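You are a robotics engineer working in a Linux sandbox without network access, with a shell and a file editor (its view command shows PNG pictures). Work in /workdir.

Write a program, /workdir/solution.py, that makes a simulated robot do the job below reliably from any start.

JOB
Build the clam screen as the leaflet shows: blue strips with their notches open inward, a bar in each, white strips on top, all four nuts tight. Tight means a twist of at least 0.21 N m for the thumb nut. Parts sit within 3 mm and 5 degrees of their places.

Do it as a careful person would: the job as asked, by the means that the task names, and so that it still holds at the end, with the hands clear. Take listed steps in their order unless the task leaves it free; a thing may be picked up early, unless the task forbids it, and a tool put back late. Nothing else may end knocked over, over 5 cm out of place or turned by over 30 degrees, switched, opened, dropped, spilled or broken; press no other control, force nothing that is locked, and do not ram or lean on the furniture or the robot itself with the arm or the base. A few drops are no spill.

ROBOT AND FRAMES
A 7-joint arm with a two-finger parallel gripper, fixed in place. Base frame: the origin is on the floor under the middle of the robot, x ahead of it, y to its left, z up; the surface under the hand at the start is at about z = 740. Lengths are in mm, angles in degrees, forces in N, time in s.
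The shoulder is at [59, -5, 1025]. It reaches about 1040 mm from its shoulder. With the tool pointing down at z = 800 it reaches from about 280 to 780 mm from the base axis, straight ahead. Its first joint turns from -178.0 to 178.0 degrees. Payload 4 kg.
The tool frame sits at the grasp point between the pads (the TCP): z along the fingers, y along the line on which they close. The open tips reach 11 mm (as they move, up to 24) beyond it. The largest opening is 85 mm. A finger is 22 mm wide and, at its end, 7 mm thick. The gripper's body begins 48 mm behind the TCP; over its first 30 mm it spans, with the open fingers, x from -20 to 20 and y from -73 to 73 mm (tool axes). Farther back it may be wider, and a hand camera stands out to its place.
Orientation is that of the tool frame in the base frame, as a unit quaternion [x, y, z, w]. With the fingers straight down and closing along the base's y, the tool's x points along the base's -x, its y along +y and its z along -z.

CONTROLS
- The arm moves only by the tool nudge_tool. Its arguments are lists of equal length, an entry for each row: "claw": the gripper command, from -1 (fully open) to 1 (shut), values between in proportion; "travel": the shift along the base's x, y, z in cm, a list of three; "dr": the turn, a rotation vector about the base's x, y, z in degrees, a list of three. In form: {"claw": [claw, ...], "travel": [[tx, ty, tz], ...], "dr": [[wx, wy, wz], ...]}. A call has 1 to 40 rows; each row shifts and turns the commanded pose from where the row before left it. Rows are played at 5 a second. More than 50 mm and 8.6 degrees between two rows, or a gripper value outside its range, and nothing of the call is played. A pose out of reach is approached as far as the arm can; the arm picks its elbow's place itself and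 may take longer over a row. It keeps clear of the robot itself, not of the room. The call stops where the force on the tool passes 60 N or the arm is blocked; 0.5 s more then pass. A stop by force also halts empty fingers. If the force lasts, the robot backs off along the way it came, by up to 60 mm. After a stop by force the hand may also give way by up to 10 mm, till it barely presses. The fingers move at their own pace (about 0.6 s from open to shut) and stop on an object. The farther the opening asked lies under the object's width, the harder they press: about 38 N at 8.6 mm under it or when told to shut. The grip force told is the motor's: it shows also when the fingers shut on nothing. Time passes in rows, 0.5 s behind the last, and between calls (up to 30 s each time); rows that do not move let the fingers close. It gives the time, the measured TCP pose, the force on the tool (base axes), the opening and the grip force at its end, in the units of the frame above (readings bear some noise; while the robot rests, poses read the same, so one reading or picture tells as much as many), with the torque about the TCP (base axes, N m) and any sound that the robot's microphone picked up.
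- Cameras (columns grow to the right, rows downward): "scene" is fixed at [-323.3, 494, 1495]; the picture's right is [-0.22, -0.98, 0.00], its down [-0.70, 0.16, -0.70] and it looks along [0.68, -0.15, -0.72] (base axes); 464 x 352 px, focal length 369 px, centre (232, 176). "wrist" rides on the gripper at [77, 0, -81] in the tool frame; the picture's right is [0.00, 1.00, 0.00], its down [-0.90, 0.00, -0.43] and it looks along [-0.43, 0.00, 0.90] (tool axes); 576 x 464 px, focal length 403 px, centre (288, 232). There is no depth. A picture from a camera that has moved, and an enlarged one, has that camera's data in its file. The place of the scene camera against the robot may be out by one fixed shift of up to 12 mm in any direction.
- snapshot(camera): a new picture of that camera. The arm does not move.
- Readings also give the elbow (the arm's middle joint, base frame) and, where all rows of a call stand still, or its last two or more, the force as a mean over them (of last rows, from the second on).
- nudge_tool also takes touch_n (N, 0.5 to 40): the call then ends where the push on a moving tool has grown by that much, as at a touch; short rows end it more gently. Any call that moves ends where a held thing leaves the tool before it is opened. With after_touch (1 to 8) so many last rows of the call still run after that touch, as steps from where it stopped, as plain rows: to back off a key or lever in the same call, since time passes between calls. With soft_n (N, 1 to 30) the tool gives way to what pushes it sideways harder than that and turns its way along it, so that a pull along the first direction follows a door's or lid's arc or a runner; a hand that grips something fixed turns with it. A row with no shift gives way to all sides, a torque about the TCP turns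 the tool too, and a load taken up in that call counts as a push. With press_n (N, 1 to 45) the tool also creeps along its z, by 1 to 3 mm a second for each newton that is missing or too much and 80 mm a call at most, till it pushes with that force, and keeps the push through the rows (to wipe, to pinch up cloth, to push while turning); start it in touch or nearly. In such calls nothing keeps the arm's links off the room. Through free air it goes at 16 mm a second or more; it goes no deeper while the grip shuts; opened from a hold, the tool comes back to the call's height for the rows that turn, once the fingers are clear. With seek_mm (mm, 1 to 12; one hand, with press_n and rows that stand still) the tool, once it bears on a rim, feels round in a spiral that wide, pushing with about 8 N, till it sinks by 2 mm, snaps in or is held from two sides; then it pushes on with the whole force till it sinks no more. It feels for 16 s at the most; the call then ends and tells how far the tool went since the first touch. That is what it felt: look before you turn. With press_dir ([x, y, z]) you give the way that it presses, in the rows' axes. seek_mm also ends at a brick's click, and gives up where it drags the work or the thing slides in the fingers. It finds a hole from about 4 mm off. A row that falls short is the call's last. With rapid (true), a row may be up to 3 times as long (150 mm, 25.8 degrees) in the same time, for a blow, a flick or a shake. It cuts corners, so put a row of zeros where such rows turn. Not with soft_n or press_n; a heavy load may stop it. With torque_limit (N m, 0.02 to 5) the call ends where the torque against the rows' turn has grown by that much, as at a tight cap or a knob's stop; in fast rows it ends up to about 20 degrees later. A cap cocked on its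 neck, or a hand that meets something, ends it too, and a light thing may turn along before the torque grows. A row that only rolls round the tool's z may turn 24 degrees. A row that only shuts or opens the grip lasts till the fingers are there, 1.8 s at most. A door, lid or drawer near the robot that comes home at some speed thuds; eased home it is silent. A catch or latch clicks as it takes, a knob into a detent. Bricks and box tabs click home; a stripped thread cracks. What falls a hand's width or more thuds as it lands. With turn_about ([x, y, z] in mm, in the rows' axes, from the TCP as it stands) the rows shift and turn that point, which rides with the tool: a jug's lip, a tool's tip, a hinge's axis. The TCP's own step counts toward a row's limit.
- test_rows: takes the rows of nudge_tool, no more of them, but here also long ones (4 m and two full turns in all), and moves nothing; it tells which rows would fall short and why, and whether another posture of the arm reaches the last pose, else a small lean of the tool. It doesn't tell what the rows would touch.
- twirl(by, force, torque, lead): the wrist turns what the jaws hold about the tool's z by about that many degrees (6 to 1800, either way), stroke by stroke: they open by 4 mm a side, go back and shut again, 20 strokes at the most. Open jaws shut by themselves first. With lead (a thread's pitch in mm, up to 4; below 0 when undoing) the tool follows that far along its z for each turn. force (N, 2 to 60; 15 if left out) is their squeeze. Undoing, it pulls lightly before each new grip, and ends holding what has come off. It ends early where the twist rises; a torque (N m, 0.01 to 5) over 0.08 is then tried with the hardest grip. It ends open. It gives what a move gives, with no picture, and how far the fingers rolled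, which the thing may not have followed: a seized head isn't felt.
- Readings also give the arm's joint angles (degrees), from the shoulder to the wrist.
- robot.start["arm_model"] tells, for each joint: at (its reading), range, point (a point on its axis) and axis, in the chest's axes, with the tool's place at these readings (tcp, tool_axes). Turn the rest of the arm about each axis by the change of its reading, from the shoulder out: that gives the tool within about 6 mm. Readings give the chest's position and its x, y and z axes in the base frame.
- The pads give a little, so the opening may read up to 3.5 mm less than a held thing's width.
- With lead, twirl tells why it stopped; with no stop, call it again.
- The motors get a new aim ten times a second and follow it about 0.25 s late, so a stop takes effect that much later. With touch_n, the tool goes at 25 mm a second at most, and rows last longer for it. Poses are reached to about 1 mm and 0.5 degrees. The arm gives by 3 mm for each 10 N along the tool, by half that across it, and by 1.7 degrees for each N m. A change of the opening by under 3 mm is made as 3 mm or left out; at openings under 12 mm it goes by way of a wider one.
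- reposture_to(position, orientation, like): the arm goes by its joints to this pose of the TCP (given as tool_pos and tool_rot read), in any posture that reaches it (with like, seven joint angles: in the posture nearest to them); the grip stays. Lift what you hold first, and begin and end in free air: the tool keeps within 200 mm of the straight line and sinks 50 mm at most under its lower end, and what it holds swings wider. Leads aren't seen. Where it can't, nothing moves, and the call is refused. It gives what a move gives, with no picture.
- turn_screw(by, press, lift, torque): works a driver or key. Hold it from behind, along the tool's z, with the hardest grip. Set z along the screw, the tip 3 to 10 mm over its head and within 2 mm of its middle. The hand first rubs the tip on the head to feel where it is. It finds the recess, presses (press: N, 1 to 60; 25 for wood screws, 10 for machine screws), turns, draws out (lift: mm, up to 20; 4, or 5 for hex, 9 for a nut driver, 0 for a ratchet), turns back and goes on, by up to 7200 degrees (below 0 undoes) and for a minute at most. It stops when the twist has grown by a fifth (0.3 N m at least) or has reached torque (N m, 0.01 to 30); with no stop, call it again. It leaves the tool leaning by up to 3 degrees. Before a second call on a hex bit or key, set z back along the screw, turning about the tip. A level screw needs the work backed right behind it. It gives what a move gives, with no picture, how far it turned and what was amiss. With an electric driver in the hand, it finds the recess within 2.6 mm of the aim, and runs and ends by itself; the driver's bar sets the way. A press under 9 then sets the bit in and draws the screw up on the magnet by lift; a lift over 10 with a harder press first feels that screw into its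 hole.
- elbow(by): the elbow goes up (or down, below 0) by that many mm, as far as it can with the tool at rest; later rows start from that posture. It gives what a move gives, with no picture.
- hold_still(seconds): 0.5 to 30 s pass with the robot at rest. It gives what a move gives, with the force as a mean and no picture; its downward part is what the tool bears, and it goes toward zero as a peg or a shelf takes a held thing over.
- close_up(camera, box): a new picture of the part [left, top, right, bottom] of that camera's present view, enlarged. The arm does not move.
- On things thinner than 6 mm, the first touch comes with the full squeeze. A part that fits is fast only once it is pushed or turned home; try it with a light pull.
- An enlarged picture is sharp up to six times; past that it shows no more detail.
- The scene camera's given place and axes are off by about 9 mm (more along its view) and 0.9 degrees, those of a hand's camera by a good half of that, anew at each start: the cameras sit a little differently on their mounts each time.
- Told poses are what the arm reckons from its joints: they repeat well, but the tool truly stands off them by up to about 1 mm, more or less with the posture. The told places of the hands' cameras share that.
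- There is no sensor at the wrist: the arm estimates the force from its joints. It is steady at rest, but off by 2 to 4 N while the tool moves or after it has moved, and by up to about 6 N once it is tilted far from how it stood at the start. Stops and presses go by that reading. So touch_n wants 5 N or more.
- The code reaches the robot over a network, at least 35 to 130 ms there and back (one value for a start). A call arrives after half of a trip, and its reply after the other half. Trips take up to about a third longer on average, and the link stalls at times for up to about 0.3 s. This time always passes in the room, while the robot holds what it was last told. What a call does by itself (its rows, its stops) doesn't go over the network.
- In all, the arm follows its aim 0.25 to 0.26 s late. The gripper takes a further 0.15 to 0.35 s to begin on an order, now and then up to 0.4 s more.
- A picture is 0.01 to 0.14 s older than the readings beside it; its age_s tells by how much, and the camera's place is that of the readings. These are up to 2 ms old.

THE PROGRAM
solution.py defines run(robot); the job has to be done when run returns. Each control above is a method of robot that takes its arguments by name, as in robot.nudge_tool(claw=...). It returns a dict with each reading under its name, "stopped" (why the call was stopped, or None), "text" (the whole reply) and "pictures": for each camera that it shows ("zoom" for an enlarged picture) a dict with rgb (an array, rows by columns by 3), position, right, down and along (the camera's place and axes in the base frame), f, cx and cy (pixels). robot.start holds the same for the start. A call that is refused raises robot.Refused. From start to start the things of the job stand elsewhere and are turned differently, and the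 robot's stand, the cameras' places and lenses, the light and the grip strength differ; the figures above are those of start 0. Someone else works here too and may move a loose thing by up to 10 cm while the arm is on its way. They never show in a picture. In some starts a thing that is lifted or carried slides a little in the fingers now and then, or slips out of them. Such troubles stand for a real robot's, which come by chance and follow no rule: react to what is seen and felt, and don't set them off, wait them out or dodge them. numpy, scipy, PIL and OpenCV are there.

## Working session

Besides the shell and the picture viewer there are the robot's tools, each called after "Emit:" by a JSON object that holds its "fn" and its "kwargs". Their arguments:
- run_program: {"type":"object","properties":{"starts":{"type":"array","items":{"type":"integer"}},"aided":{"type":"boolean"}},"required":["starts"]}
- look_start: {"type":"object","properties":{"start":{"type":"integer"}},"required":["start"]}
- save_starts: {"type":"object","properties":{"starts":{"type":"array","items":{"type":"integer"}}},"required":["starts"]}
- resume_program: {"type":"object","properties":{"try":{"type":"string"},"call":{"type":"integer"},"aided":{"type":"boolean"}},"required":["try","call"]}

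Start 0 reads:
time: 0.0
tool_pos: [446.1, 141.2, 1030.8]
tool_rot: [-0.001, 1.0, 0.0, 0.001]
wrist_force: [0.0, 0.0, 0.0]
wrist_torque: [0.0, 0.0, 0.0]
width: 85.2
grasp_force: 0.1
joint angles: [-15.3, 22.1, -50.2, 90.4, 17.4, 75.6, 142.9]
elbow: [207.0, -48.2, 1416.1]
chest position: [0.1, -0.0, 1024.7]
chest axes: [[1.0, 0.0004, 0.0], [-0.0004, 1.0, 0.0], [0.0, 0.0, 1.0]]
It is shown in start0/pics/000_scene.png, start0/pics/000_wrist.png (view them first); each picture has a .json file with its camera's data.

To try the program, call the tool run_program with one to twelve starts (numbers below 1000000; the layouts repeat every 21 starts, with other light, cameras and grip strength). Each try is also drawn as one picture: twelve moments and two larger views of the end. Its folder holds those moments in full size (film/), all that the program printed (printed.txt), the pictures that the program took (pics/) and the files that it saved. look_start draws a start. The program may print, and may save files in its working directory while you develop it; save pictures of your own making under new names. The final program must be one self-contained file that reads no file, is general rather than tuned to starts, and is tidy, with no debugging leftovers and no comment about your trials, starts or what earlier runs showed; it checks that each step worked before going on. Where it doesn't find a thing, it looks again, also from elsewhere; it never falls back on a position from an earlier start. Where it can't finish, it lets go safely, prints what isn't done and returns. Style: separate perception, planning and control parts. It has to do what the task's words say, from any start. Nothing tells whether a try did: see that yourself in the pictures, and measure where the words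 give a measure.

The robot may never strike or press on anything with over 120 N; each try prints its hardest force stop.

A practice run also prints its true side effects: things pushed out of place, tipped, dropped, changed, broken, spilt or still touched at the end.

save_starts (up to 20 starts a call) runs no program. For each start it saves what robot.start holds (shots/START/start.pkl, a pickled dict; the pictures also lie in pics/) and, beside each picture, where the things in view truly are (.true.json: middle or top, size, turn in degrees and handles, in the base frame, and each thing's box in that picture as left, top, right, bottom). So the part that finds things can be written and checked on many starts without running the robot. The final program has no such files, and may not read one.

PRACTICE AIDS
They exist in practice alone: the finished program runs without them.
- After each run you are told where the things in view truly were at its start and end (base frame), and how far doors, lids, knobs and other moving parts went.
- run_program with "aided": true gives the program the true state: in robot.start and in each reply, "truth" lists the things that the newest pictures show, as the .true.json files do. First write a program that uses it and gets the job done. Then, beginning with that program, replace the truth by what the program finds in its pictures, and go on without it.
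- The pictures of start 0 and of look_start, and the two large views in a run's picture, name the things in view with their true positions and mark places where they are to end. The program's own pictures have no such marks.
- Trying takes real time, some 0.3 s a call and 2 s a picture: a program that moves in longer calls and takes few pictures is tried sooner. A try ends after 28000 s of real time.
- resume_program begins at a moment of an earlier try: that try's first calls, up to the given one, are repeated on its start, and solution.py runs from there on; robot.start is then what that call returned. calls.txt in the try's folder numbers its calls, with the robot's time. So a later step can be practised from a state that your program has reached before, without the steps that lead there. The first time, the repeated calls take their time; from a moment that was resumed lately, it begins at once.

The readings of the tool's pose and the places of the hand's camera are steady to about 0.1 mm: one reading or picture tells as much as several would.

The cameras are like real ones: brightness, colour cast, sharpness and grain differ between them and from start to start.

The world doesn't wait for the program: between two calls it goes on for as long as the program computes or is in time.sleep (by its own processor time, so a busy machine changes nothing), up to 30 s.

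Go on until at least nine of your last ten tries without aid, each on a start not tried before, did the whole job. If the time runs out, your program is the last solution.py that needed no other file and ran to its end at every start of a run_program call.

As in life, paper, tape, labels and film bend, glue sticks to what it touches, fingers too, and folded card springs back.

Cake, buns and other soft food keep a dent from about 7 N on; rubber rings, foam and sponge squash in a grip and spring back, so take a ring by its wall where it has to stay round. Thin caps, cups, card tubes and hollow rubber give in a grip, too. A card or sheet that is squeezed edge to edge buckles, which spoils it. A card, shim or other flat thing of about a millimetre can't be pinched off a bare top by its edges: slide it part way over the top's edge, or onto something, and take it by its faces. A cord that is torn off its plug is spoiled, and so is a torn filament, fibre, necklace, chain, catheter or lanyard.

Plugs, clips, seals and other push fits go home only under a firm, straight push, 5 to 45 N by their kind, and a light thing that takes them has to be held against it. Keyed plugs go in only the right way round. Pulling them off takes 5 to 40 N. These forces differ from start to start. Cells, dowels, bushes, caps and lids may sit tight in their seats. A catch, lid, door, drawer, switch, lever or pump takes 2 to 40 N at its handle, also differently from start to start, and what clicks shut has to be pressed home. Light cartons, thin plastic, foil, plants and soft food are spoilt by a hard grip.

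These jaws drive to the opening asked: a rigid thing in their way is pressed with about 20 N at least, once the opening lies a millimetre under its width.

```bash
cd /workdir; ls -laR . | head -50; cat start0/pics/*.json; nproc; free -g; python3 -V
```

```text
.:
total 16
drwxr-xr-x  4 agent agent 4096 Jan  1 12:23 .
drwxr-xr-x 22 root  root  4096 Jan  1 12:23 ..
drwxr-xr-x  2 agent agent 4096 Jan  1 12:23 pics
drwxr-xr-x  3 agent agent 4096 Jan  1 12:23 start0

./pics:
total 8
drwxr-xr-x 2 agent agent 4096 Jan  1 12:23 .
drwxr-xr-x 4 agent agent 4096 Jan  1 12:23 ..

./start0:
total 12
drwxr-xr-x 3 agent agent 4096 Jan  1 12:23 .
drwxr-xr-x 4 agent agent 4096 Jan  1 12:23 ..
drwxr-xr-x 2 agent agent 4096 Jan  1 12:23 pics

./start0/pics:
total 592
drwxr-xr-x 2 agent agent   4096 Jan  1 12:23 .
drwxr-xr-x 3 agent agent   4096 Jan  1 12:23 ..
-rw-r--r-- 1 agent agent    197 Jan  1  1970 000_scene.json
-rw-r--r-- 1 agent agent 260754 Jan  1  1970 000_scene.png
-rw-r--r-- 1 agent agent    195 Jan  1  1970 000_wrist.json
-rw-r--r-- 1 agent agent 324621 Jan  1  1970 000_wrist.png
{"position": [-323.3, 494.0, 1495.0], "right": [-0.2176, -0.976, 0.0], "down": [-0.7011, 0.1563, -0.6958], "along": [0.6791, -0.1514, -0.7183], "f": 369.1, "cx": 232.0, "cy": 176.0, "age_s": 0.046}{"position": [369.9, 141.4, 1111.7], "right": [-0.0006, 1.0, -0.0023], "down": [0.9016, 0.0015, 0.4327], "along": [0.4327, -0.0018, -0.9016], "f": 402.7, "cx": 288.0, "cy": 232.0, "age_s": 0.038}2
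               total        used        free      shared  buff/cache   available
Mem:               3           0           3           0           0           3
Swap:              0           0           0
Python 3.13.15
```

View /workdir/start0/pics/000_scene.png

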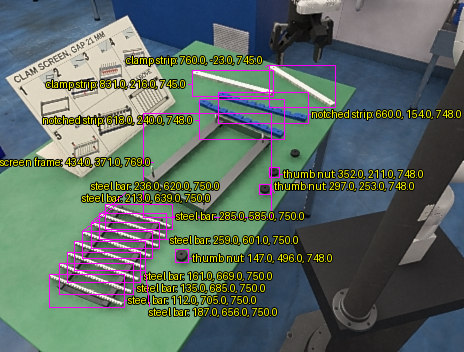

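View /workdir/start0/pics/000_wrist.png

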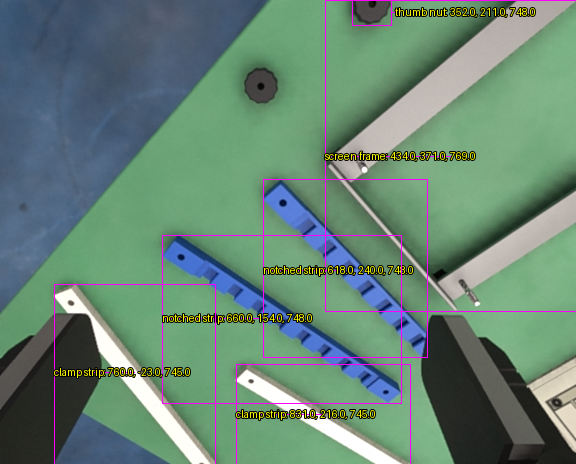

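Emit:
{"fn": "save_starts", "kwargs": {"starts": [0,1,2,3,4,5,6,7,8,9,10,11,12,13,14,15,16,17,18,19]}}

```text
shots/0: start.pkl, pics/000_scene.true.json, pics/000_wrist.true.json
shots/1: start.pkl, pics/000_scene.true.json, pics/000_wrist.true.json
shots/2: start.pkl, pics/000_scene.true.json, pics/000_wrist.true.json
shots/3: start.pkl, pics/000_scene.true.json, pics/000_wrist.true.json
shots/4: start.pkl, pics/000_scene.true.json, pics/000_wrist.true.json
shots/5: start.pkl, pics/000_scene.true.json, pics/000_wrist.true.json
shots/6: start.pkl, pics/000_scene.true.json, pics/000_wrist.true.json
shots/7: start.pkl, pics/000_scene.true.json, pics/000_wrist.true.json
shots/8: start.pkl, pics/000_scene.true.json, pics/000_wrist.true.json
shots/9: start.pkl, pics/000_scene.true.json, pics/000_wrist.true.json
shots/10: start.pkl, pics/000_scene.true.json, pics/000_wrist.true.json
shots/11: start.pkl, pics/000_scene.true.json, pics/000_wrist.true.json
shots/12: start.pkl, pics/000_scene.true.json, pics/000_wrist.true.json
shots/13: start.pkl, pics/000_scene.true.json, pics/000_wrist.true.json
shots/14: start.pkl, pics/000_scene.true.json, pics/000_wrist.true.json
shots/15: start.pkl, pics/000_scene.true.json, pics/000_wrist.true.json
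shots/16: start.pkl, pics/000_scene.true.json, pics/000_wrist.true.json
shots/17: start.pkl, pics/000_scene.true.json, pics/000_wrist.true.json
shots/18: start.pkl, pics/000_scene.true.json, pics/000_wrist.true.json
shots/19: start.pkl, pics/000_scene.true.json, pics/000_wrist.true.json
```

```bash
cd /workdir; ls -R shots | head -30; cat shots/0/pics/*.true.json | head -150
```

```text
shots:
0
1
10
11
12
13
14
15
16
17
18
19
2
3
4
5
6
7
8
9

shots/0:
pics
start.pkl

shots/0/pics:
000_scene.json
000_scene.png
000_scene.true.json
{"time_s": 0.0, "things": [{"name": "screen frame", "centre": [434.0, 371.0, 769.0], "size": [332.0, 200.0, 58.0], "yaw": -48.0, "tilt": 0, "foot_top_z": [740.0, 797.0], "box": [143, 113, 271, 217]}, {"name": "steel bar", "centre": [112.0, 705.0, 750.0], "size": [10.0, 183.0, 10.0], "yaw": -34.0, "tilt": 0, "foot_top_z": [745.0, 755.0], "box": [49, 274, 124, 307]}, {"name": "steel bar", "centre": [135.0, 685.0, 750.0], "size": [10.0, 183.0, 10.0], "yaw": -34.0, "tilt": 0, "foot_top_z": [745.0, 755.0], "box": [59, 263, 133, 294]}, {"name": "steel bar", "centre": [161.0, 669.0, 750.0], "size": [10.0, 183.0, 10.0], "yaw": -34.0, "tilt": 0, "foot_top_z": [745.0, 755.0], "box": [67, 252, 140, 282]}, {"name": "steel bar", "centre": [187.0, 656.0, 750.0], "size": [10.0, 183.0, 10.0], "yaw": -34.0, "tilt": 0, "foot_top_z": [745.0, 755.0], "box": [74, 241, 145, 270]}, {"name": "steel bar", "centre": [213.0, 639.0, 750.0], "size": [10.0, 183.0, 10.0], "yaw": -34.0, "tilt": 0, "foot_top_z": [745.0, 755.0], "box": [82, 231, 152, 258]}, {"name": "steel bar", "centre": [236.0, 620.0, 750.0], "size": [10.0, 183.0, 10.0], "yaw": -34.0, "tilt": 0, "foot_top_z": [745.0, 755.0], "box": [91, 222, 159, 248]}, {"name": "steel bar", "centre": [259.0, 601.0, 750.0],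 "size": [10.0, 183.0, 10.0], "yaw": -34.0, "tilt": 0, "foot_top_z": [745.0, 755.0], "box": [99, 213, 166, 239]}, {"name": "steel bar", "centre": [285.0, 585.0, 750.0], "size": [10.0, 183.0, 10.0], "yaw": -34.0, "tilt": 0, "foot_top_z": [745.0, 755.0], "box": [105, 204, 172, 229]}, {"name": "notched strip", "centre": [618.0, 240.0, 748.0], "size": [316.0, 22.0, 15.0], "yaw": 43.0, "tilt": 0, "foot_top_z": [740.0, 755.0], "box": [199, 99, 284, 139]}, {"name": "clamp strip", "centre": [831.0, 216.0, 745.0], "size": [316.0, 22.0, 10.0], "yaw": -130.0, "tilt": 0, "foot_top_z": [740.0, 750.0], "box": [192, 70, 273, 96]}, {"name": "notched strip", "centre": [660.0, 154.0, 748.0], "size": [316.0, 22.0, 15.0], "yaw": 51.0, "tilt": 0, "foot_top_z": [740.0, 755.0], "box": [218, 92, 308, 123]}, {"name": "clamp strip", "centre": [760.0, -23.0, 745.0], "size": [316.0, 22.0, 10.0], "yaw": 24.0, "tilt": 0, "foot_top_z": [740.0, 750.0], "box": [269, 65, 335, 107]}, {"name": "thumb nut", "centre": [297.0, 253.0, 748.0], "size": [28.0, 28.0, 17.0], "yaw": -73.0, "tilt": 0, "foot_top_z": [740.0, 757.0], "box": [259, 184, 270, 194]}, {"name": "thumb nut", "centre": [352.0, 211.0, 748.0], "size": [28.0, 28.0, 17.0], "yaw": 87.0, "tilt": 0, "foot_top_z": [740.0, 757.0], "box": [269, 167, 279, 177]}, {"name": "thumb nut", "centre": [147.0, 496.0, 748.0], "size": [28.0, 28.0, 17.0], "yaw": -32.0, "tilt": 0, "foot_top_z": [740.0, 757.0], "box": [175, 249, 188, 262]}]}{"time_s": 0.0, "things": [{"name": "screen frame", "centre": [434.0, 371.0, 769.0], "size": [332.0, 200.0, 58.0], "yaw": -48.0, "tilt": 0, "foot_top_z": [740.0, 797.0], "box": [325, 0, 576, 311]}, {"name": "steel bar", "centre": [112.0, 705.0, 750.0], "size": [10.0, 183.0, 10.0], "yaw": -34.0, "tilt": 0, "foot_top_z": [745.0, 755.0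]}, {"name": "steel bar", "centre": [135.0, 685.0, 750.0], "size": [10.0, 183.0, 10.0], "yaw": -34.0, "tilt": 0, "foot_top_z": [745.0, 755.0]}, {"name": "steel bar", "centre": [161.0, 669.0, 750.0], "size": [10.0, 183.0, 10.0], "yaw": -34.0, "tilt": 0, "foot_top_z": [745.0, 755.0]}, {"name": "steel bar", "centre": [187.0, 656.0, 750.0], "size": [10.0, 183.0, 10.0], "yaw": -34.0, "tilt": 0, "foot_top_z": [745.0, 755.0]}, {"name": "steel bar", "centre": [213.0, 639.0, 750.0], "size": [10.0, 183.0, 10.0], "yaw": -34.0, "tilt": 0, "foot_top_z": [745.0, 755.0]}, {"name": "steel bar", "centre": [236.0, 620.0, 750.0], "size": [10.0, 183.0, 10.0], "yaw": -34.0, "tilt": 0, "foot_top_z": [745.0, 755.0]}, {"name": "steel bar", "centre": [259.0, 601.0, 750.0], "size": [10.0, 183.0, 10.0], "yaw": -34.0, "tilt": 0, "foot_top_z": [745.0, 755.0]}, {"name": "steel bar", "centre": [285.0, 585.0, 750.0], "size": [10.0, 183.0, 10.0], "yaw": -34.0, "tilt": 0, "foot_top_z": [745.0, 755.0]}, {"name": "notched strip", "centre": [618.0, 240.0, 748.0], "size": [316.0, 22.0, 15.0], "yaw": 43.0, "tilt": 0, "foot_top_z": [740.0, 755.0], "box": [263, 179, 427, 357]}, {"name": "clamp strip", "centre": [831.0, 216.0, 745.0], "size": [316.0, 22.0, 10.0], "yaw": -130.0, "tilt": 0, "foot_top_z": [740.0, 750.0], "box": [236, 364, 410, 464]}, {"name": "notched strip", "centre": [660.0, 154.0, 748.0], "size": [316.0, 22.0, 15.0], "yaw": 51.0, "tilt": 0, "foot_top_z": [740.0, 755.0], "box": [162, 235, 401, 403]}, {"name": "clamp strip", "centre": [760.0, -23.0, 745.0], "size": [316.0, 22.0, 10.0], "yaw": 24.0, "tilt": 0, "foot_top_z": [740.0, 750.0], "box": [54, 284, 215, 464]}, {"name": "thumb nut", "centre": [297.0, 253.0, 748.0], "size": [28.0, 28.0, 17.0], "yaw": -73.0, "tilt": 0, "foot_top_z": [740.0, 757.0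]}, {"name": "thumb nut", "centre": [352.0, 211.0, 748.0], "size": [28.0, 28.0, 17.0], "yaw": 87.0, "tilt": 0, "foot_top_z": [740.0, 757.0], "box": [352, 0, 391, 25]}, {"name": "thumb nut", "centre": [147.0, 496.0, 748.0], "size": [28.0, 28.0, 17.0], "yaw": -32.0, "tilt": 0, "foot_top_z": [740.0, 757.0]}]}
```

```bash
cd /workdir; python3 -c "
import pickle, json
s=pickle.load(open('shots/0/start.pkl','rb'))
for k,v in s.items():
    if k=='pictures':
        for c,p in v.items(): print(c,{a:(b if a!='rgb' else b.shape) for a,b in p.items()})
    else: print(k,v)
for i in range(20):
    t=json.load(open(f'shots/{i}/pics/000_scene.true.json'))
    s=pickle.load(open(f'shots/{i}/start.pkl','rb'))
    print('---',i,s['tool_pos'],s['tool_rot'],s['pictures']['scene']['position'],s['pictures']['scene']['f'],s['pictures']['wrist']['f'])
    from collections import Counter
    print(Counter(x['name'] for x in t['things']))
    for x in t['things']:
        if x['name']=='steel bar' and x is not [y for y in t['things'] if y['name']=='steel bar'][0]: continue
        print('  ',x['name'],x['centre'],x['size'],x['yaw'],x['tilt'],x['foot_top_z'])
"
python3 -c "
from PIL import Image
W=Image.new('RGB',(464*4,352*3))
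for i in range(12):
    W.paste(Image.open(f'/workdir/shots/{i}/pics/000_scene.png'),(464*(i%4),352*(i//4)))
W.save('/tmp/m.png')
"
```

```text
stopped None
text time: 0.0
tool_pos: [446.1, 141.2, 1030.8]
tool_rot: [-0.001, 1.0, 0.0, 0.001]
wrist_force: [0.0, 0.0, 0.0]
wrist_torque: [0.0, 0.0, 0.0]
width: 85.2
grasp_force: 0.1
joint angles: [-15.3, 22.1, -50.2, 90.4, 17.4, 75.6, 142.9]
elbow: [207.0, -48.2, 1416.1]
chest position: [0.1, -0.0, 1024.7]
chest axes: [[1.0, 0.0004, 0.0], [-0.0004, 1.0, 0.0], [0.0, 0.0, 1.0]]
time 0.0
tool_pos [446.1, 141.2, 1030.8]
tool_rot [-0.001, 1.0, 0.0, 0.001]
wrist_force [0.0, 0.0, 0.0]
wrist_torque [0.0, 0.0, 0.0]
width 85.2
grasp_force 0.1
joint angles [-15.3, 22.1, -50.2, 90.4, 17.4, 75.6, 142.9]
elbow [207.0, -48.2, 1416.1]
chest position [0.1, -0.0, 1024.7]
chest axes [[1.0, 0.0004, 0.0], [-0.0004, 1.0, 0.0], [0.0, 0.0, 1.0]]
scene {'position': array([-323.3,  494. , 1495. ]), 'right': array([-0.2176, -0.976 ,  0.    ]), 'down': array([-0.7011,  0.1563, -0.6958]), 'along': array([ 0.6791, -0.1514, -0.7183]), 'f': 369.1, 'cx': 232.0, 'cy': 176.0, 'age_s': 0.046, 'rgb': (352, 464, 3)}
wrist {'position': array([ 369.9,  141.4, 1111.7]), 'right': array([-6.0e-04,  1.0e+00, -2.3e-03]), 'down': array([0.9016, 0.0015, 0.4327]), 'along': array([ 0.4327, -0.0018, -0.9016]), 'f': 402.7, 'cx': 288.0, 'cy': 232.0, 'age_s': 0.038, 'rgb': (464, 576, 3)}
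arm_model {'at': [-15.31, 22.13, -50.18, 90.4, 17.43, 75.59, 142.89], 'range': [[-175.0, 175.0], [-126.0, 126.0], [-175.0, 175.0], [2.0, 145.0], [-175.0, 175.0], [-117.0, 117.0], [-175.0, 175.0]], 'point': [[60.0, 0.0, -128.4], [58.6, -5.2, 0.0], [133.3, -32.3, 194.9], [206.5, -48.1, 391.6], [364.2, 79.0, 341.8], [445.9, 141.1, 315.6], [446.1, 141.2, 148.1]], 'axis': [[0.0, 0.0, 1.0], [0.264, 0.9645, 0.0], [-0.3634, 0.0995, -0.9263], [-0.5171, 0.8055, 0.2894], [-0.7724, -0.5848, 0.2477], [-0.6039, 0.7971, -0.001], [-0.0016, 0.0, 1.0]], 'slides': [False, False, False, False, False, False, False], 'tcp': [446.3, 141.2, 6.1], 'tool_axes': [[-1.0, -0.0006, -0.0016], [-0.0006, 1.0, 0.0], [0.0016, 0.0, -1.0]]}
--- 0 [446.1, 141.2, 1030.8] [-0.001, 1.0, 0.0, 0.001] [-323.3  494.  1495. ] 369.1 402.7
Counter({'steel bar': 8, 'thumb nut': 3, 'notched strip': 2, 'clamp strip': 2, 'screen frame': 1})
   screen frame [434.0, 371.0, 769.0] [332.0, 200.0, 58.0] -48.0 0 [740.0, 797.0]
   steel bar [112.0, 705.0, 750.0] [10.0, 183.0, 10.0] -34.0 0 [745.0, 755.0]
   notched strip [618.0, 240.0, 748.0] [316.0, 22.0, 15.0] 43.0 0 [740.0, 755.0]
   clamp strip [831.0, 216.0, 745.0] [316.0, 22.0, 10.0] -130.0 0 [740.0, 750.0]
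   notched strip [660.0, 154.0, 748.0] [316.0, 22.0, 15.0] 51.0 0 [740.0, 755.0]
   clamp strip [760.0, -23.0, 745.0] [316.0, 22.0, 10.0] 24.0 0 [740.0, 750.0]
   thumb nut [297.0, 253.0, 748.0] [28.0, 28.0, 17.0] -73.0 0 [740.0, 757.0]
   thumb nut [352.0, 211.0, 748.0] [28.0, 28.0, 17.0] 87.0 0 [740.0, 757.0]
   thumb nut [147.0, 496.0, 748.0] [28.0, 28.0, 17.0] -32.0 0 [740.0, 757.0]
--- 1 [75.9, 368.3, 1096.1] [0.0, 1.0, 0.0, 0.0] [ 416.8   40.7 1864.4] 357.2 402.7
Counter({'steel bar': 8, 'thumb nut': 3, 'notched strip': 2, 'clamp strip': 2, 'screen frame': 1})
   screen frame [507.0, 374.0, 769.0] [332.0, 200.0, 58.0] -51.0 0 [740.0, 797.0]
   steel bar [249.0, 734.0, 750.0] [10.0, 183.0, 10.0] -70.0 0 [745.0, 755.0]
   notched strip [606.0, 156.0, 748.0] [316.0, 22.0, 15.0] 41.0 0 [740.0, 755.0]
   clamp strip [726.0, 105.0, 745.0] [316.0, 22.0, 10.0] 44.0 0 [740.0, 750.0]
   notched strip [683.0, 154.0, 748.0] [316.0, 22.0, 15.0] 47.0 0 [740.0, 755.0]
   clamp strip [837.0, 57.0, 745.0] [316.0, 22.0, 10.0] 47.0 0 [740.0, 750.0]
   thumb nut [250.0, 437.0, 748.0] [28.0, 28.0, 17.0] 81.0 0 [740.0, 757.0]
   thumb nut [277.0, 313.0, 748.0] [28.0, 28.0, 17.0] 28.0 0 [740.0, 757.0]
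   thumb nut [256.0, 367.0, 748.0] [28.0, 28.0, 17.0] 106.0 0 [740.0, 757.0]
--- 2 [96.4, 415.2, 1095.1] [-0.001, 1.0, 0.0, 0.0] [ 566.  -431.7 1571. ] 388.1 402.7
Counter({'steel bar': 8, 'thumb nut': 3, 'notched strip': 2, 'clamp strip': 2, 'screen frame': 1})
   screen frame [381.0, 407.0, 769.0] [332.0, 200.0, 58.0] -44.0 0 [740.0, 797.0]
   steel bar [-9.0, 639.0, 750.0] [10.0, 183.0, 10.0] -17.0 0 [745.0, 755.0]
   notched strip [507.0, 211.0, 748.0] [316.0, 22.0, 15.0] 50.0 0 [740.0, 755.0]
   clamp strip [653.0, 164.0, 745.0] [316.0, 22.0, 10.0] 54.0 0 [740.0, 750.0]
   notched strip [572.0, 187.0, 748.0] [316.0, 22.0, 15.0] 45.0 0 [740.0, 755.0]
   clamp strip [757.0, 94.0, 745.0] [316.0, 22.0, 10.0] -120.0 0 [740.0, 750.0]
   thumb nut [279.0, 183.0, 748.0] [28.0, 28.0, 17.0] 91.0 0 [740.0, 757.0]
   thumb nut [94.0, 337.0, 748.0] [28.0, 28.0, 17.0] -89.0 0 [740.0, 757.0]
   thumb nut [234.0, 262.0, 748.0] [28.0, 28.0, 17.0] 56.0 0 [740.0, 757.0]
--- 3 [418.7, 81.4, 1069.3] [0.0, 1.0, 0.0, 0.001] [  33.   266.8 1823.5] 419.2 402.7
Counter({'steel bar': 8, 'thumb nut': 3, 'notched strip': 2, 'clamp strip': 2, 'screen frame': 1})
   screen frame [367.0, 364.0, 769.0] [332.0, 200.0, 58.0] -49.0 0 [740.0, 797.0]
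   steel bar [83.0, 676.0, 750.0] [10.0, 183.0, 10.0] -34.0 0 [745.0, 755.0]
   notched strip [586.0, 190.0, 748.0] [316.0, 22.0, 15.0] 45.0 0 [740.0, 755.0]
   clamp strip [710.0, 171.0, 745.0] [316.0, 22.0, 10.0] 44.0 0 [740.0, 750.0]
   notched strip [583.0, 119.0, 748.0] [316.0, 22.0, 15.0] 42.0 0 [740.0, 755.0]
   clamp strip [687.0, -13.0, 745.0] [316.0, 22.0, 10.0] -154.0 0 [740.0, 750.0]
   thumb nut [28.0, 455.0, 748.0] [28.0, 28.0, 17.0] 66.0 0 [740.0, 757.0]
   thumb nut [313.0, 159.0, 748.0] [28.0, 28.0, 17.0] 98.0 0 [740.0, 757.0]
   thumb nut [380.0, 144.0, 748.0] [28.0, 28.0, 17.0] -147.0 0 [740.0, 757.0]
--- 4 [261.9, 378.0, 1089.7] [0.0, 1.0, 0.0, 0.0] [ 372.4  170.4 1855.1] 382.9 402.7
Counter({'steel bar': 8, 'thumb nut': 3, 'notched strip': 2, 'clamp strip': 2, 'screen frame': 1})
   screen frame [452.0, 437.0, 769.0] [332.0, 200.0, 58.0] -45.0 0 [740.0, 797.0]
   steel bar [199.0, 780.0, 750.0] [10.0, 183.0, 10.0] -62.0 0 [745.0, 755.0]
   notched strip [639.0, 258.0, 748.0] [316.0, 22.0, 15.0] 49.0 0 [740.0, 755.0]
   clamp strip [701.0, 172.0, 745.0] [316.0, 22.0, 10.0] 46.0 0 [740.0, 750.0]
   notched strip [662.0, 194.0, 748.0] [316.0, 22.0, 15.0] 44.0 0 [740.0, 755.0]
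   clamp strip [763.0, 101.0, 745.0] [316.0, 22.0, 10.0] 52.0 0 [740.0, 750.0]
   thumb nut [290.0, 353.0, 748.0] [28.0, 28.0, 17.0] -142.0 0 [740.0, 757.0]
   thumb nut [205.0, 468.0, 748.0] [28.0, 28.0, 17.0] 107.0 0 [740.0, 757.0]
   thumb nut [435.0, 202.0, 748.0] [28.0, 28.0, 17.0] 89.0 0 [740.0, 757.0]
--- 5 [87.7, 420.5, 1063.6] [0.0, 1.0, 0.0, 0.001] [ 130.8  286.3 1884.7] 370.5 402.7
Counter({'steel bar': 8, 'thumb nut': 3, 'notched strip': 2, 'clamp strip': 2, 'screen frame': 1})
   screen frame [421.0, 483.0, 769.0] [332.0, 200.0, 58.0] -36.0 0 [740.0, 797.0]
   steel bar [37.0, 735.0, 750.0] [10.0, 183.0, 10.0] -16.0 0 [745.0, 755.0]
   notched strip [527.0, 264.0, 748.0] [316.0, 22.0, 15.0] 46.0 0 [740.0, 755.0]
   clamp strip [594.0, 177.0, 745.0] [316.0, 22.0, 10.0] 44.0 0 [740.0, 750.0]
   notched strip [541.0, 204.0, 748.0] [316.0, 22.0, 15.0] 43.0 0 [740.0, 755.0]
   clamp strip [660.0, 57.0, 745.0] [316.0, 22.0, 10.0] -116.0 0 [740.0, 750.0]
   thumb nut [351.0, 260.0, 748.0] [28.0, 28.0, 17.0] 152.0 0 [740.0, 757.0]
   thumb nut [251.0, 303.0, 748.0] [28.0, 28.0, 17.0] 0.0 0 [740.0, 757.0]
   thumb nut [340.0, 334.0, 748.0] [28.0, 28.0, 17.0] -124.0 0 [740.0, 757.0]
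--- 6 [114.3, 445.3, 1017.6] [-0.001, 1.0, 0.002, 0.001] [ 419.5  131.6 1854.9] 388.1 402.7
Counter({'steel bar': 8, 'thumb nut': 3, 'notched strip': 2, 'clamp strip': 2, 'screen frame': 1})
   screen frame [613.0, 460.0, 769.0] [332.0, 200.0, 58.0] -60.0 0 [740.0, 797.0]
   steel bar [198.0, 666.0, 750.0] [10.0, 183.0, 10.0] -28.0 0 [745.0, 755.0]
   notched strip [727.0, 266.0, 748.0] [316.0, 22.0, 15.0] 46.0 0 [740.0, 755.0]
   clamp strip [874.0, 230.0, 745.0] [316.0, 22.0, 10.0] 45.0 0 [740.0, 750.0]
   notched strip [837.0, 259.0, 748.0] [316.0, 22.0, 15.0] -135.0 0 [740.0, 755.0]
   clamp strip [899.0, 156.0, 745.0] [316.0, 22.0, 10.0] 41.0 0 [740.0, 750.0]
   thumb nut [482.0, 321.0, 748.0] [28.0, 28.0, 17.0] -93.0 0 [740.0, 757.0]
   thumb nut [558.0, 264.0, 748.0] [28.0, 28.0, 17.0] -56.0 0 [740.0, 757.0]
   thumb nut [556.0, 184.0, 748.0] [28.0, 28.0, 17.0] 130.0 0 [740.0, 757.0]
--- 7 [391.7, 292.2, 1075.6] [0.0, 1.0, 0.001, -0.001] [ 164.   383.5 1867.2] 337.9 402.7
Counter({'steel bar': 8, 'thumb nut': 3, 'notched strip': 2, 'clamp strip': 2, 'screen frame': 1})
   screen frame [450.0, 149.0, 769.0] [332.0, 200.0, 58.0] -87.0 0 [740.0, 797.0]
   steel bar [521.0, 592.0, 750.0] [10.0, 183.0, 10.0] -83.0 0 [745.0, 755.0]
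   notched strip [455.0, -75.0, 748.0] [316.0, 22.0, 15.0] 1.0 0 [740.0, 755.0]
   clamp strip [428.0, -175.0, 745.0] [316.0, 22.0, 10.0] 1.0 0 [740.0, 750.0]
   notched strip [452.0, -124.0, 748.0] [316.0, 22.0, 15.0] 0.0 0 [740.0, 755.0]
   clamp strip [559.0, -356.0, 745.0] [316.0, 22.0, 10.0] 20.0 0 [740.0, 750.0]
   thumb nut [390.0, 403.0, 748.0] [28.0, 28.0, 17.0] 152.0 0 [740.0, 757.0]
   thumb nut [264.0, -97.0, 748.0] [28.0, 28.0, 17.0] -2.0 0 [740.0, 757.0]
   thumb nut [336.0, 389.0, 748.0] [28.0, 28.0, 17.0] -99.0 0 [740.0, 757.0]
--- 8 [356.6, 290.1, 1014.0] [0.0, 1.0, 0.0, 0.0] [ 741.6 -329.4 1473.4] 383.2 402.7
Counter({'steel bar': 8, 'thumb nut': 3, 'notched strip': 2, 'clamp strip': 2, 'screen frame': 1})
   screen frame [403.0, 526.0, 769.0] [332.0, 200.0, 58.0] -54.0 0 [740.0, 797.0]
   steel bar [-30.0, 767.0, 750.0] [10.0, 183.0, 10.0] -60.0 0 [745.0, 755.0]
   notched strip [483.0, 295.0, 748.0] [316.0, 22.0, 15.0] 47.0 0 [740.0, 755.0]
   clamp strip [575.0, 194.0, 745.0] [316.0, 22.0, 10.0] -120.0 0 [740.0, 750.0]
   notched strip [510.0, 253.0, 748.0] [316.0, 22.0, 15.0] 44.0 0 [740.0, 755.0]
   clamp strip [761.0, 213.0, 745.0] [316.0, 22.0, 10.0] 37.0 0 [740.0, 750.0]
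   thumb nut [366.0, 305.0, 748.0] [28.0, 28.0, 17.0] 74.0 0 [740.0, 757.0]
   thumb nut [285.0, 401.0, 748.0] [28.0, 28.0, 17.0] 76.0 0 [740.0, 757.0]
   thumb nut [210.0, 414.0, 748.0] [28.0, 28.0, 17.0] -39.0 0 [740.0, 757.0]
--- 9 [491.6, 7.7, 1071.2] [-0.001, 1.0, -0.001, -0.001] [ 112.1  254.5 1831.8] 347.6 402.7
Counter({'steel bar': 8, 'thumb nut': 3, 'notched strip': 2, 'clamp strip': 2, 'screen frame': 1})
   screen frame [439.0, 386.0, 769.0] [332.0, 200.0, 58.0] -130.0 0 [740.0, 797.0]
   steel bar [113.0, 683.0, 750.0] [10.0, 183.0, 10.0] -34.0 0 [745.0, 755.0]
   notched strip [602.0, 284.0, 748.0] [316.0, 22.0, 15.0] 54.0 0 [740.0, 755.0]
   clamp strip [660.0, 116.0, 745.0] [316.0, 22.0, 10.0] 48.0 0 [740.0, 750.0]
   notched strip [632.0, 171.0, 748.0] [316.0, 22.0, 15.0] 45.0 0 [740.0, 755.0]
   clamp strip [765.0, 38.0, 745.0] [316.0, 22.0, 10.0] -145.0 0 [740.0, 750.0]
   thumb nut [147.0, 485.0, 748.0] [28.0, 28.0, 17.0] -91.0 0 [740.0, 757.0]
   thumb nut [496.0, 108.0, 748.0] [28.0, 28.0, 17.0] -113.0 0 [740.0, 757.0]
   thumb nut [184.0, 413.0, 748.0] [28.0, 28.0, 17.0] -154.0 0 [740.0, 757.0]
--- 10 [178.9, 424.0, 1016.0] [0.0, 1.0, 0.001, 0.0] [ 766.8 -387.1 1503.6] 346.7 402.7
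Counter({'steel bar': 8, 'thumb nut': 3, 'notched strip': 2, 'clamp strip': 2, 'screen frame': 1})
   screen frame [388.0, 371.0, 769.0] [332.0, 200.0, 58.0] -47.0 0 [740.0, 797.0]
   steel bar [83.0, 682.0, 750.0] [10.0, 183.0, 10.0] -23.0 0 [745.0, 755.0]
   notched strip [499.0, 195.0, 748.0] [316.0, 22.0, 15.0] 47.0 0 [740.0, 755.0]
   clamp strip [572.0, 97.0, 745.0] [316.0, 22.0, 10.0] 38.0 0 [740.0, 750.0]
   notched strip [509.0, 133.0, 748.0] [316.0, 22.0, 15.0] 47.0 0 [740.0, 755.0]
   clamp strip [725.0, 31.0, 745.0] [316.0, 22.0, 10.0] 57.0 0 [740.0, 750.0]
   thumb nut [212.0, 329.0, 748.0] [28.0, 28.0, 17.0] -146.0 0 [740.0, 757.0]
   thumb nut [151.0, 440.0, 748.0] [28.0, 28.0, 17.0] 177.0 0 [740.0, 757.0]
   thumb nut [348.0, 206.0, 748.0] [28.0, 28.0, 17.0] 77.0 0 [740.0, 757.0]
--- 11 [199.2, 414.7, 1032.6] [0.0, 1.0, 0.0, 0.0] [ -18.9  298.8 2150.8] 483.6 402.7
Counter({'steel bar': 8, 'thumb nut': 3, 'notched strip': 2, 'clamp strip': 2, 'screen frame': 1})
   screen frame [412.0, 419.0, 769.0] [332.0, 200.0, 58.0] -41.0 0 [740.0, 797.0]
   steel bar [124.0, 764.0, 750.0] [10.0, 183.0, 10.0] -42.0 0 [745.0, 755.0]
   notched strip [574.0, 271.0, 748.0] [316.0, 22.0, 15.0] 45.0 0 [740.0, 755.0]
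   clamp strip [662.0, 152.0, 745.0] [316.0, 22.0, 10.0] 46.0 0 [740.0, 750.0]
   notched strip [572.0, 183.0, 748.0] [316.0, 22.0, 15.0] 50.0 0 [740.0, 755.0]
   clamp strip [733.0, 85.0, 745.0] [316.0, 22.0, 10.0] 45.0 0 [740.0, 750.0]
   thumb nut [117.0, 564.0, 748.0] [28.0, 28.0, 17.0] 89.0 0 [740.0, 757.0]
   thumb nut [234.0, 378.0, 748.0] [28.0, 28.0, 17.0] 150.0 0 [740.0, 757.0]
   thumb nut [366.0, 227.0, 748.0] [28.0, 28.0, 17.0] -167.0 0 [740.0, 757.0]
--- 12 [396.7, 142.1, 1074.9] [0.0, 1.0, 0.001, 0.001] [ 161.   -62.5 2193.8] 483.6 402.7
Counter({'steel bar': 8, 'thumb nut': 3, 'notched strip': 2, 'clamp strip': 2, 'screen frame': 1})
   screen frame [426.0, 282.0, 769.0] [332.0, 200.0, 58.0] -40.0 0 [740.0, 797.0]
   steel bar [147.0, 625.0, 750.0] [10.0, 183.0, 10.0] -77.0 0 [745.0, 755.0]
   notched strip [657.0, 171.0, 748.0] [316.0, 22.0, 15.0] 46.0 0 [740.0, 755.0]
   clamp strip [684.0, 73.0, 745.0] [316.0, 22.0, 10.0] -126.0 0 [740.0, 750.0]
   notched strip [778.0, -79.0, 748.0] [316.0, 22.0, 15.0] 51.0 0 [740.0, 755.0]
   clamp strip [713.0, 9.0, 745.0] [316.0, 22.0, 10.0] 46.0 0 [740.0, 750.0]
   thumb nut [183.0, 274.0, 748.0] [28.0, 28.0, 17.0] 11.0 0 [740.0, 757.0]
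   thumb nut [515.0, 39.0, 748.0] [28.0, 28.0, 17.0] 166.0 0 [740.0, 757.0]
   thumb nut [263.0, 202.0, 748.0] [28.0, 28.0, 17.0] 149.0 0 [740.0, 757.0]
--- 13 [436.0, 147.2, 1090.9] [-0.001, 1.0, 0.001, 0.0] [ 162.1  -48.6 1910.7] 382.4 402.7
Counter({'steel bar': 8, 'thumb nut': 3, 'notched strip': 2, 'clamp strip': 2, 'screen frame': 1})
   screen frame [523.0, 55.0, 769.0] [332.0, 200.0, 58.0] -90.0 0 [740.0, 797.0]
   steel bar [522.0, 502.0, 750.0] [10.0, 183.0, 10.0] -79.0 0 [745.0, 755.0]
   notched strip [419.0, -175.0, 748.0] [316.0, 22.0, 15.0] 12.0 0 [740.0, 755.0]
   clamp strip [434.0, -297.0, 745.0] [316.0, 22.0, 10.0] 1.0 0 [740.0, 750.0]
   notched strip [472.0, -380.0, 748.0] [316.0, 22.0, 15.0] -168.0 0 [740.0, 755.0]
   clamp strip [533.0, -473.0, 745.0] [316.0, 22.0, 10.0] -177.0 0 [740.0, 750.0]
   thumb nut [325.0, 192.0, 748.0] [28.0, 28.0, 17.0] -56.0 0 [740.0, 757.0]
   thumb nut [389.0, 183.0, 748.0] [28.0, 28.0, 17.0] 68.0 0 [740.0, 757.0]
   thumb nut [305.0, 368.0, 748.0] [28.0, 28.0, 17.0] -50.0 0 [740.0, 757.0]
--- 14 [134.1, 433.2, 1046.1] [0.001, 1.0, 0.001, 0.0] [  71.2  286.7 1912.5] 362.9 402.7
Counter({'steel bar': 8, 'thumb nut': 3, 'notched strip': 2, 'clamp strip': 2, 'screen frame': 1})
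   screen frame [298.0, 434.0, 769.0] [332.0, 200.0, 58.0] -45.0 0 [740.0, 797.0]
   steel bar [7.0, 731.0, 750.0] [10.0, 183.0, 10.0] -36.0 0 [745.0, 755.0]
   notched strip [476.0, 256.0, 748.0] [316.0, 22.0, 15.0] 51.0 0 [740.0, 755.0]
   clamp strip [587.0, 185.0, 745.0] [316.0, 22.0, 10.0] 42.0 0 [740.0, 750.0]
   notched strip [515.0, 183.0, 748.0] [316.0, 22.0, 15.0] 45.0 0 [740.0, 755.0]
   clamp strip [763.0, 141.0, 745.0] [316.0, 22.0, 10.0] -113.0 0 [740.0, 750.0]
   thumb nut [-7.0, 570.0, 748.0] [28.0, 28.0, 17.0] 137.0 0 [740.0, 757.0]
   thumb nut [86.0, 441.0, 748.0] [28.0, 28.0, 17.0] -61.0 0 [740.0, 757.0]
   thumb nut [219.0, 312.0, 748.0] [28.0, 28.0, 17.0] -162.0 0 [740.0, 757.0]
--- 15 [130.2, 440.6, 1076.3] [0.0, 1.0, 0.0, 0.0] [ 294.5  148.2 1860.9] 401.2 402.7
Counter({'steel bar': 8, 'thumb nut': 3, 'notched strip': 2, 'clamp strip': 2, 'screen frame': 1})
   screen frame [452.0, 359.0, 769.0] [332.0, 200.0, 58.0] -46.0 0 [740.0, 797.0]
   steel bar [235.0, 764.0, 750.0] [10.0, 183.0, 10.0] -50.0 0 [745.0, 755.0]
   notched strip [614.0, 212.0, 748.0] [316.0, 22.0, 15.0] 43.0 0 [740.0, 755.0]
   clamp strip [641.0, 99.0, 745.0] [316.0, 22.0, 10.0] 47.0 0 [740.0, 750.0]
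   notched strip [624.0, 154.0, 748.0] [316.0, 22.0, 15.0] 43.0 0 [740.0, 755.0]
   clamp strip [751.0, 44.0, 745.0] [316.0, 22.0, 10.0] -157.0 0 [740.0, 750.0]
   thumb nut [284.0, 330.0, 748.0] [28.0, 28.0, 17.0] 95.0 0 [740.0, 757.0]
   thumb nut [242.0, 458.0, 748.0] [28.0, 28.0, 17.0] 173.0 0 [740.0, 757.0]
   thumb nut [219.0, 355.0, 748.0] [28.0, 28.0, 17.0] -56.0 0 [740.0, 757.0]
--- 16 [352.8, 374.4, 1035.5] [-0.001, 1.0, 0.0, 0.0] [  45.5  207.3 2201.8] 483.6 402.7
Counter({'steel bar': 8, 'thumb nut': 3, 'notched strip': 2, 'clamp strip': 2, 'screen frame': 1})
   screen frame [380.0, 414.0, 769.0] [332.0, 200.0, 58.0] -44.0 0 [740.0, 797.0]
   steel bar [62.0, 738.0, 750.0] [10.0, 183.0, 10.0] -50.0 0 [745.0, 755.0]
   notched strip [475.0, 223.0, 748.0] [316.0, 22.0, 15.0] 46.0 0 [740.0, 755.0]
   clamp strip [617.0, 207.0, 745.0] [316.0, 22.0, 10.0] 44.0 0 [740.0, 750.0]
   notched strip [536.0, 189.0, 748.0] [316.0, 22.0, 15.0] 44.0 0 [740.0, 755.0]
   clamp strip [651.0, 48.0, 745.0] [316.0, 22.0, 10.0] 75.0 0 [740.0, 750.0]
   thumb nut [192.0, 361.0, 748.0] [28.0, 28.0, 17.0] -97.0 0 [740.0, 757.0]
   thumb nut [243.0, 298.0, 748.0] [28.0, 28.0, 17.0] -42.0 0 [740.0, 757.0]
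   thumb nut [41.0, 442.0, 748.0] [28.0, 28.0, 17.0] -120.0 0 [740.0, 757.0]
--- 17 [435.3, 148.8, 1058.4] [0.0, 1.0, 0.0, 0.0] [-596.2  562.7 1641.1] 483.6 402.7
Counter({'steel bar': 8, 'thumb nut': 3, 'notched strip': 2, 'clamp strip': 2, 'screen frame': 1})
   screen frame [540.0, 457.0, 769.0] [332.0, 200.0, 58.0] -33.0 0 [740.0, 797.0]
   steel bar [193.0, 728.0, 750.0] [10.0, 183.0, 10.0] -33.0 0 [745.0, 755.0]
   notched strip [640.0, 249.0, 748.0] [316.0, 22.0, 15.0] 47.0 0 [740.0, 755.0]
   clamp strip [745.0, 181.0, 745.0] [316.0, 22.0, 10.0] 45.0 0 [740.0, 750.0]
   notched strip [696.0, 217.0, 748.0] [316.0, 22.0, 15.0] 51.0 0 [740.0, 755.0]
   clamp strip [805.0, 58.0, 745.0] [316.0, 22.0, 10.0] -163.0 0 [740.0, 750.0]
   thumb nut [249.0, 511.0, 748.0] [28.0, 28.0, 17.0] 52.0 0 [740.0, 757.0]
   thumb nut [333.0, 372.0, 748.0] [28.0, 28.0, 17.0] 10.0 0 [740.0, 757.0]
   thumb nut [188.0, 533.0, 748.0] [28.0, 28.0, 17.0] 21.0 0 [740.0, 757.0]
--- 18 [318.0, 332.1, 1036.9] [0.0, 1.0, 0.0, 0.0] [ 157.5   -5.3 1892.6] 418.3 402.7
Counter({'steel bar': 8, 'thumb nut': 3, 'notched strip': 2, 'clamp strip': 2, 'screen frame': 1})
   screen frame [492.0, 95.0, 769.0] [332.0, 200.0, 58.0] -94.0 0 [740.0, 797.0]
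   steel bar [654.0, 516.0, 750.0] [10.0, 183.0, 10.0] -103.0 0 [745.0, 755.0]
   notched strip [471.0, -124.0, 748.0] [316.0, 22.0, 15.0] 2.0 0 [740.0, 755.0]
   clamp strip [585.0, -276.0, 745.0] [316.0, 22.0, 10.0] -6.0 0 [740.0, 750.0]
   notched strip [554.0, -176.0, 748.0] [316.0, 22.0, 15.0] 2.0 0 [740.0, 755.0]
   clamp strip [653.0, -390.0, 745.0] [316.0, 22.0, 10.0] -158.0 0 [740.0, 750.0]
   thumb nut [454.0, 345.0, 748.0] [28.0, 28.0, 17.0] -13.0 0 [740.0, 757.0]
   thumb nut [337.0, 101.0, 748.0] [28.0, 28.0, 17.0] -58.0 0 [740.0, 757.0]
   thumb nut [313.0, 157.0, 748.0] [28.0, 28.0, 17.0] -127.0 0 [740.0, 757.0]
--- 19 [-1.3, 459.8, 998.5] [-0.001, 1.0, 0.001, 0.0] [ 117.8  305.1 1904.9] 394.4 402.7
Counter({'steel bar': 8, 'thumb nut': 3, 'notched strip': 2, 'clamp strip': 2, 'screen frame': 1})
   screen frame [374.0, 489.0, 769.0] [332.0, 200.0, 58.0] -135.0 0 [740.0, 797.0]
   steel bar [94.0, 765.0, 750.0] [10.0, 183.0, 10.0] -34.0 0 [745.0, 755.0]
   notched strip [547.0, 215.0, 748.0] [316.0, 22.0, 15.0] 45.0 0 [740.0, 755.0]
   clamp strip [628.0, 156.0, 745.0] [316.0, 22.0, 10.0] 40.0 0 [740.0, 750.0]
   notched strip [591.0, 194.0, 748.0] [316.0, 22.0, 15.0] 44.0 0 [740.0, 755.0]
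   clamp strip [763.0, 93.0, 745.0] [316.0, 22.0, 10.0] 11.0 0 [740.0, 750.0]
   thumb nut [493.0, 312.0, 748.0] [28.0, 28.0, 17.0] 141.0 0 [740.0, 757.0]
   thumb nut [309.0, 231.0, 748.0] [28.0, 28.0, 17.0] 70.0 0 [740.0, 757.0]
   thumb nut [435.0, 182.0, 748.0] [28.0, 28.0, 17.0] 75.0 0 [740.0, 757.0]
```

View /tmp/m.png

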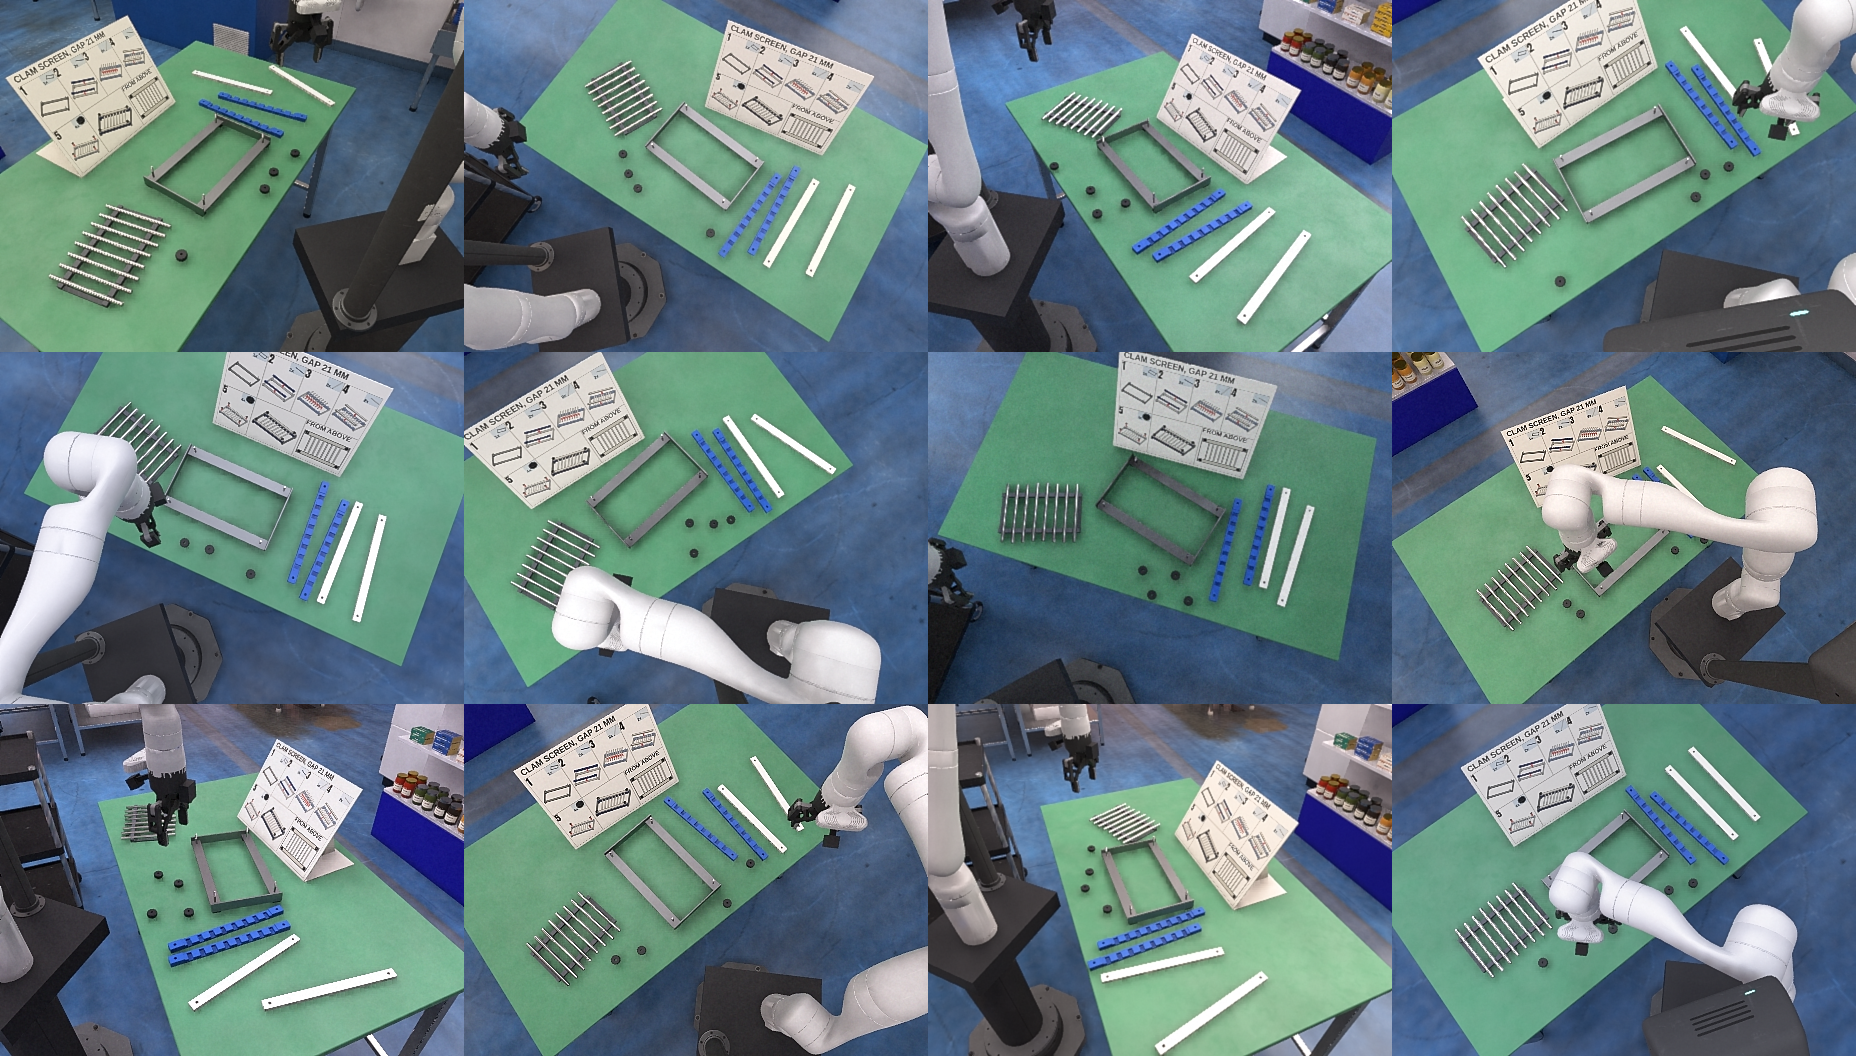

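```bash
mkdir -p /workdir/dev; cd /workdir; cat > dev/base.py <<'EOF'
import numpy as np, time, pickle
from scipy.spatial.transform import Rotation as Rot
from PIL import Image

def down(yaw):
    """tool pointing down, camera side (tool x) toward heading yaw"""
    c,s=np.cos(np.radians(yaw)),np.sin(np.radians(yaw))
    return np.array([[c,s,0],[s,-c,0],[0,0,-1.]])
class A:
    def __init__(s,robot):
        s.r=robot; s.last=robot.start; s.claw=-1
        s.p=np.array(s.last['tool_pos'],float); s.R=Rot.from_quat(s.last['tool_rot']).as_matrix()
    def upd(s,o):
        s.last=o
        s.p=np.array(o['tool_pos'],float); s.R=Rot.from_quat(o['tool_rot']).as_matrix()
        return o
    def go(s,p,R=None,step=45,**kw):
        R=s.R if R is None else R
        d=np.array(p,float)-s.p; w=Rot.from_matrix(R@s.R.T).as_rotvec(degrees=True)
        n=int(max(1,np.ceil(np.linalg.norm(d)/step),np.ceil(np.linalg.norm(w)/8)))
        o=s.r.nudge_tool(claw=[s.claw]*n,travel=[list(d/n/10)]*n,dr=[list(w/n)]*n,**kw)
        s.upd(o); print('go',np.round(p,1),'->',s.p,o['stopped'],o['joint angles'],o['wrist_force'],list(o.get('pictures',{}).keys()))
        return o
    def grip(s,w):
        s.claw=float(np.clip(1-2*w/85,-1,1))
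        o=s.upd(s.r.nudge_tool(claw=[s.claw],travel=[[0,0,0]],dr=[[0,0,0]]))
        print('grip',w,o['width'],o['grasp_force']); return o
EOF
cat dev/base.py > solution.py; cat >> solution.py <<'EOF'
def run(robot):
    a=A(robot)
    print([m for m in dir(robot) if not m.startswith('_')])
    o=robot.close_up(camera='scene',box=[0,10,180,180]); print(o['text'], o.keys(), o['pictures'].keys())
    t=time.time()
    o=a.go([430,370,1050],down(42+180)); print(o['text']); print(o.keys(), time.time()-t)
    o=robot.snapshot(camera='wrist'); print(o['text'], time.time()-t)
    print(robot.start['truth'])
    o=robot.close_up(camera='wrist',box=[100,200,480,464])
    # tilt to look at the leaflet
    R=Rot.from_rotvec(np.array([np.cos(np.radians(-48)),np.sin(np.radians(-48)),0])*np.radians(25)).as_matrix()@down(222)
    a.go([420,350,1050],R)
    o=robot.snapshot(camera='wrist')
    for bx in ([100,50,300,210],[280,50,480,210],[100,180,300,340],[280,180,480,340]):
        robot.close_up(camera='wrist',box=bx)
    a.go([430,370,1000],down(222))
    for p in ([400,330,900],[200,600,920],[600,200,900],[300,230,830]):
        a.go([p[0],p[1],950]); a.go(p); robot.snapshot(camera='wrist')
EOF
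```

```text
(no output)
```

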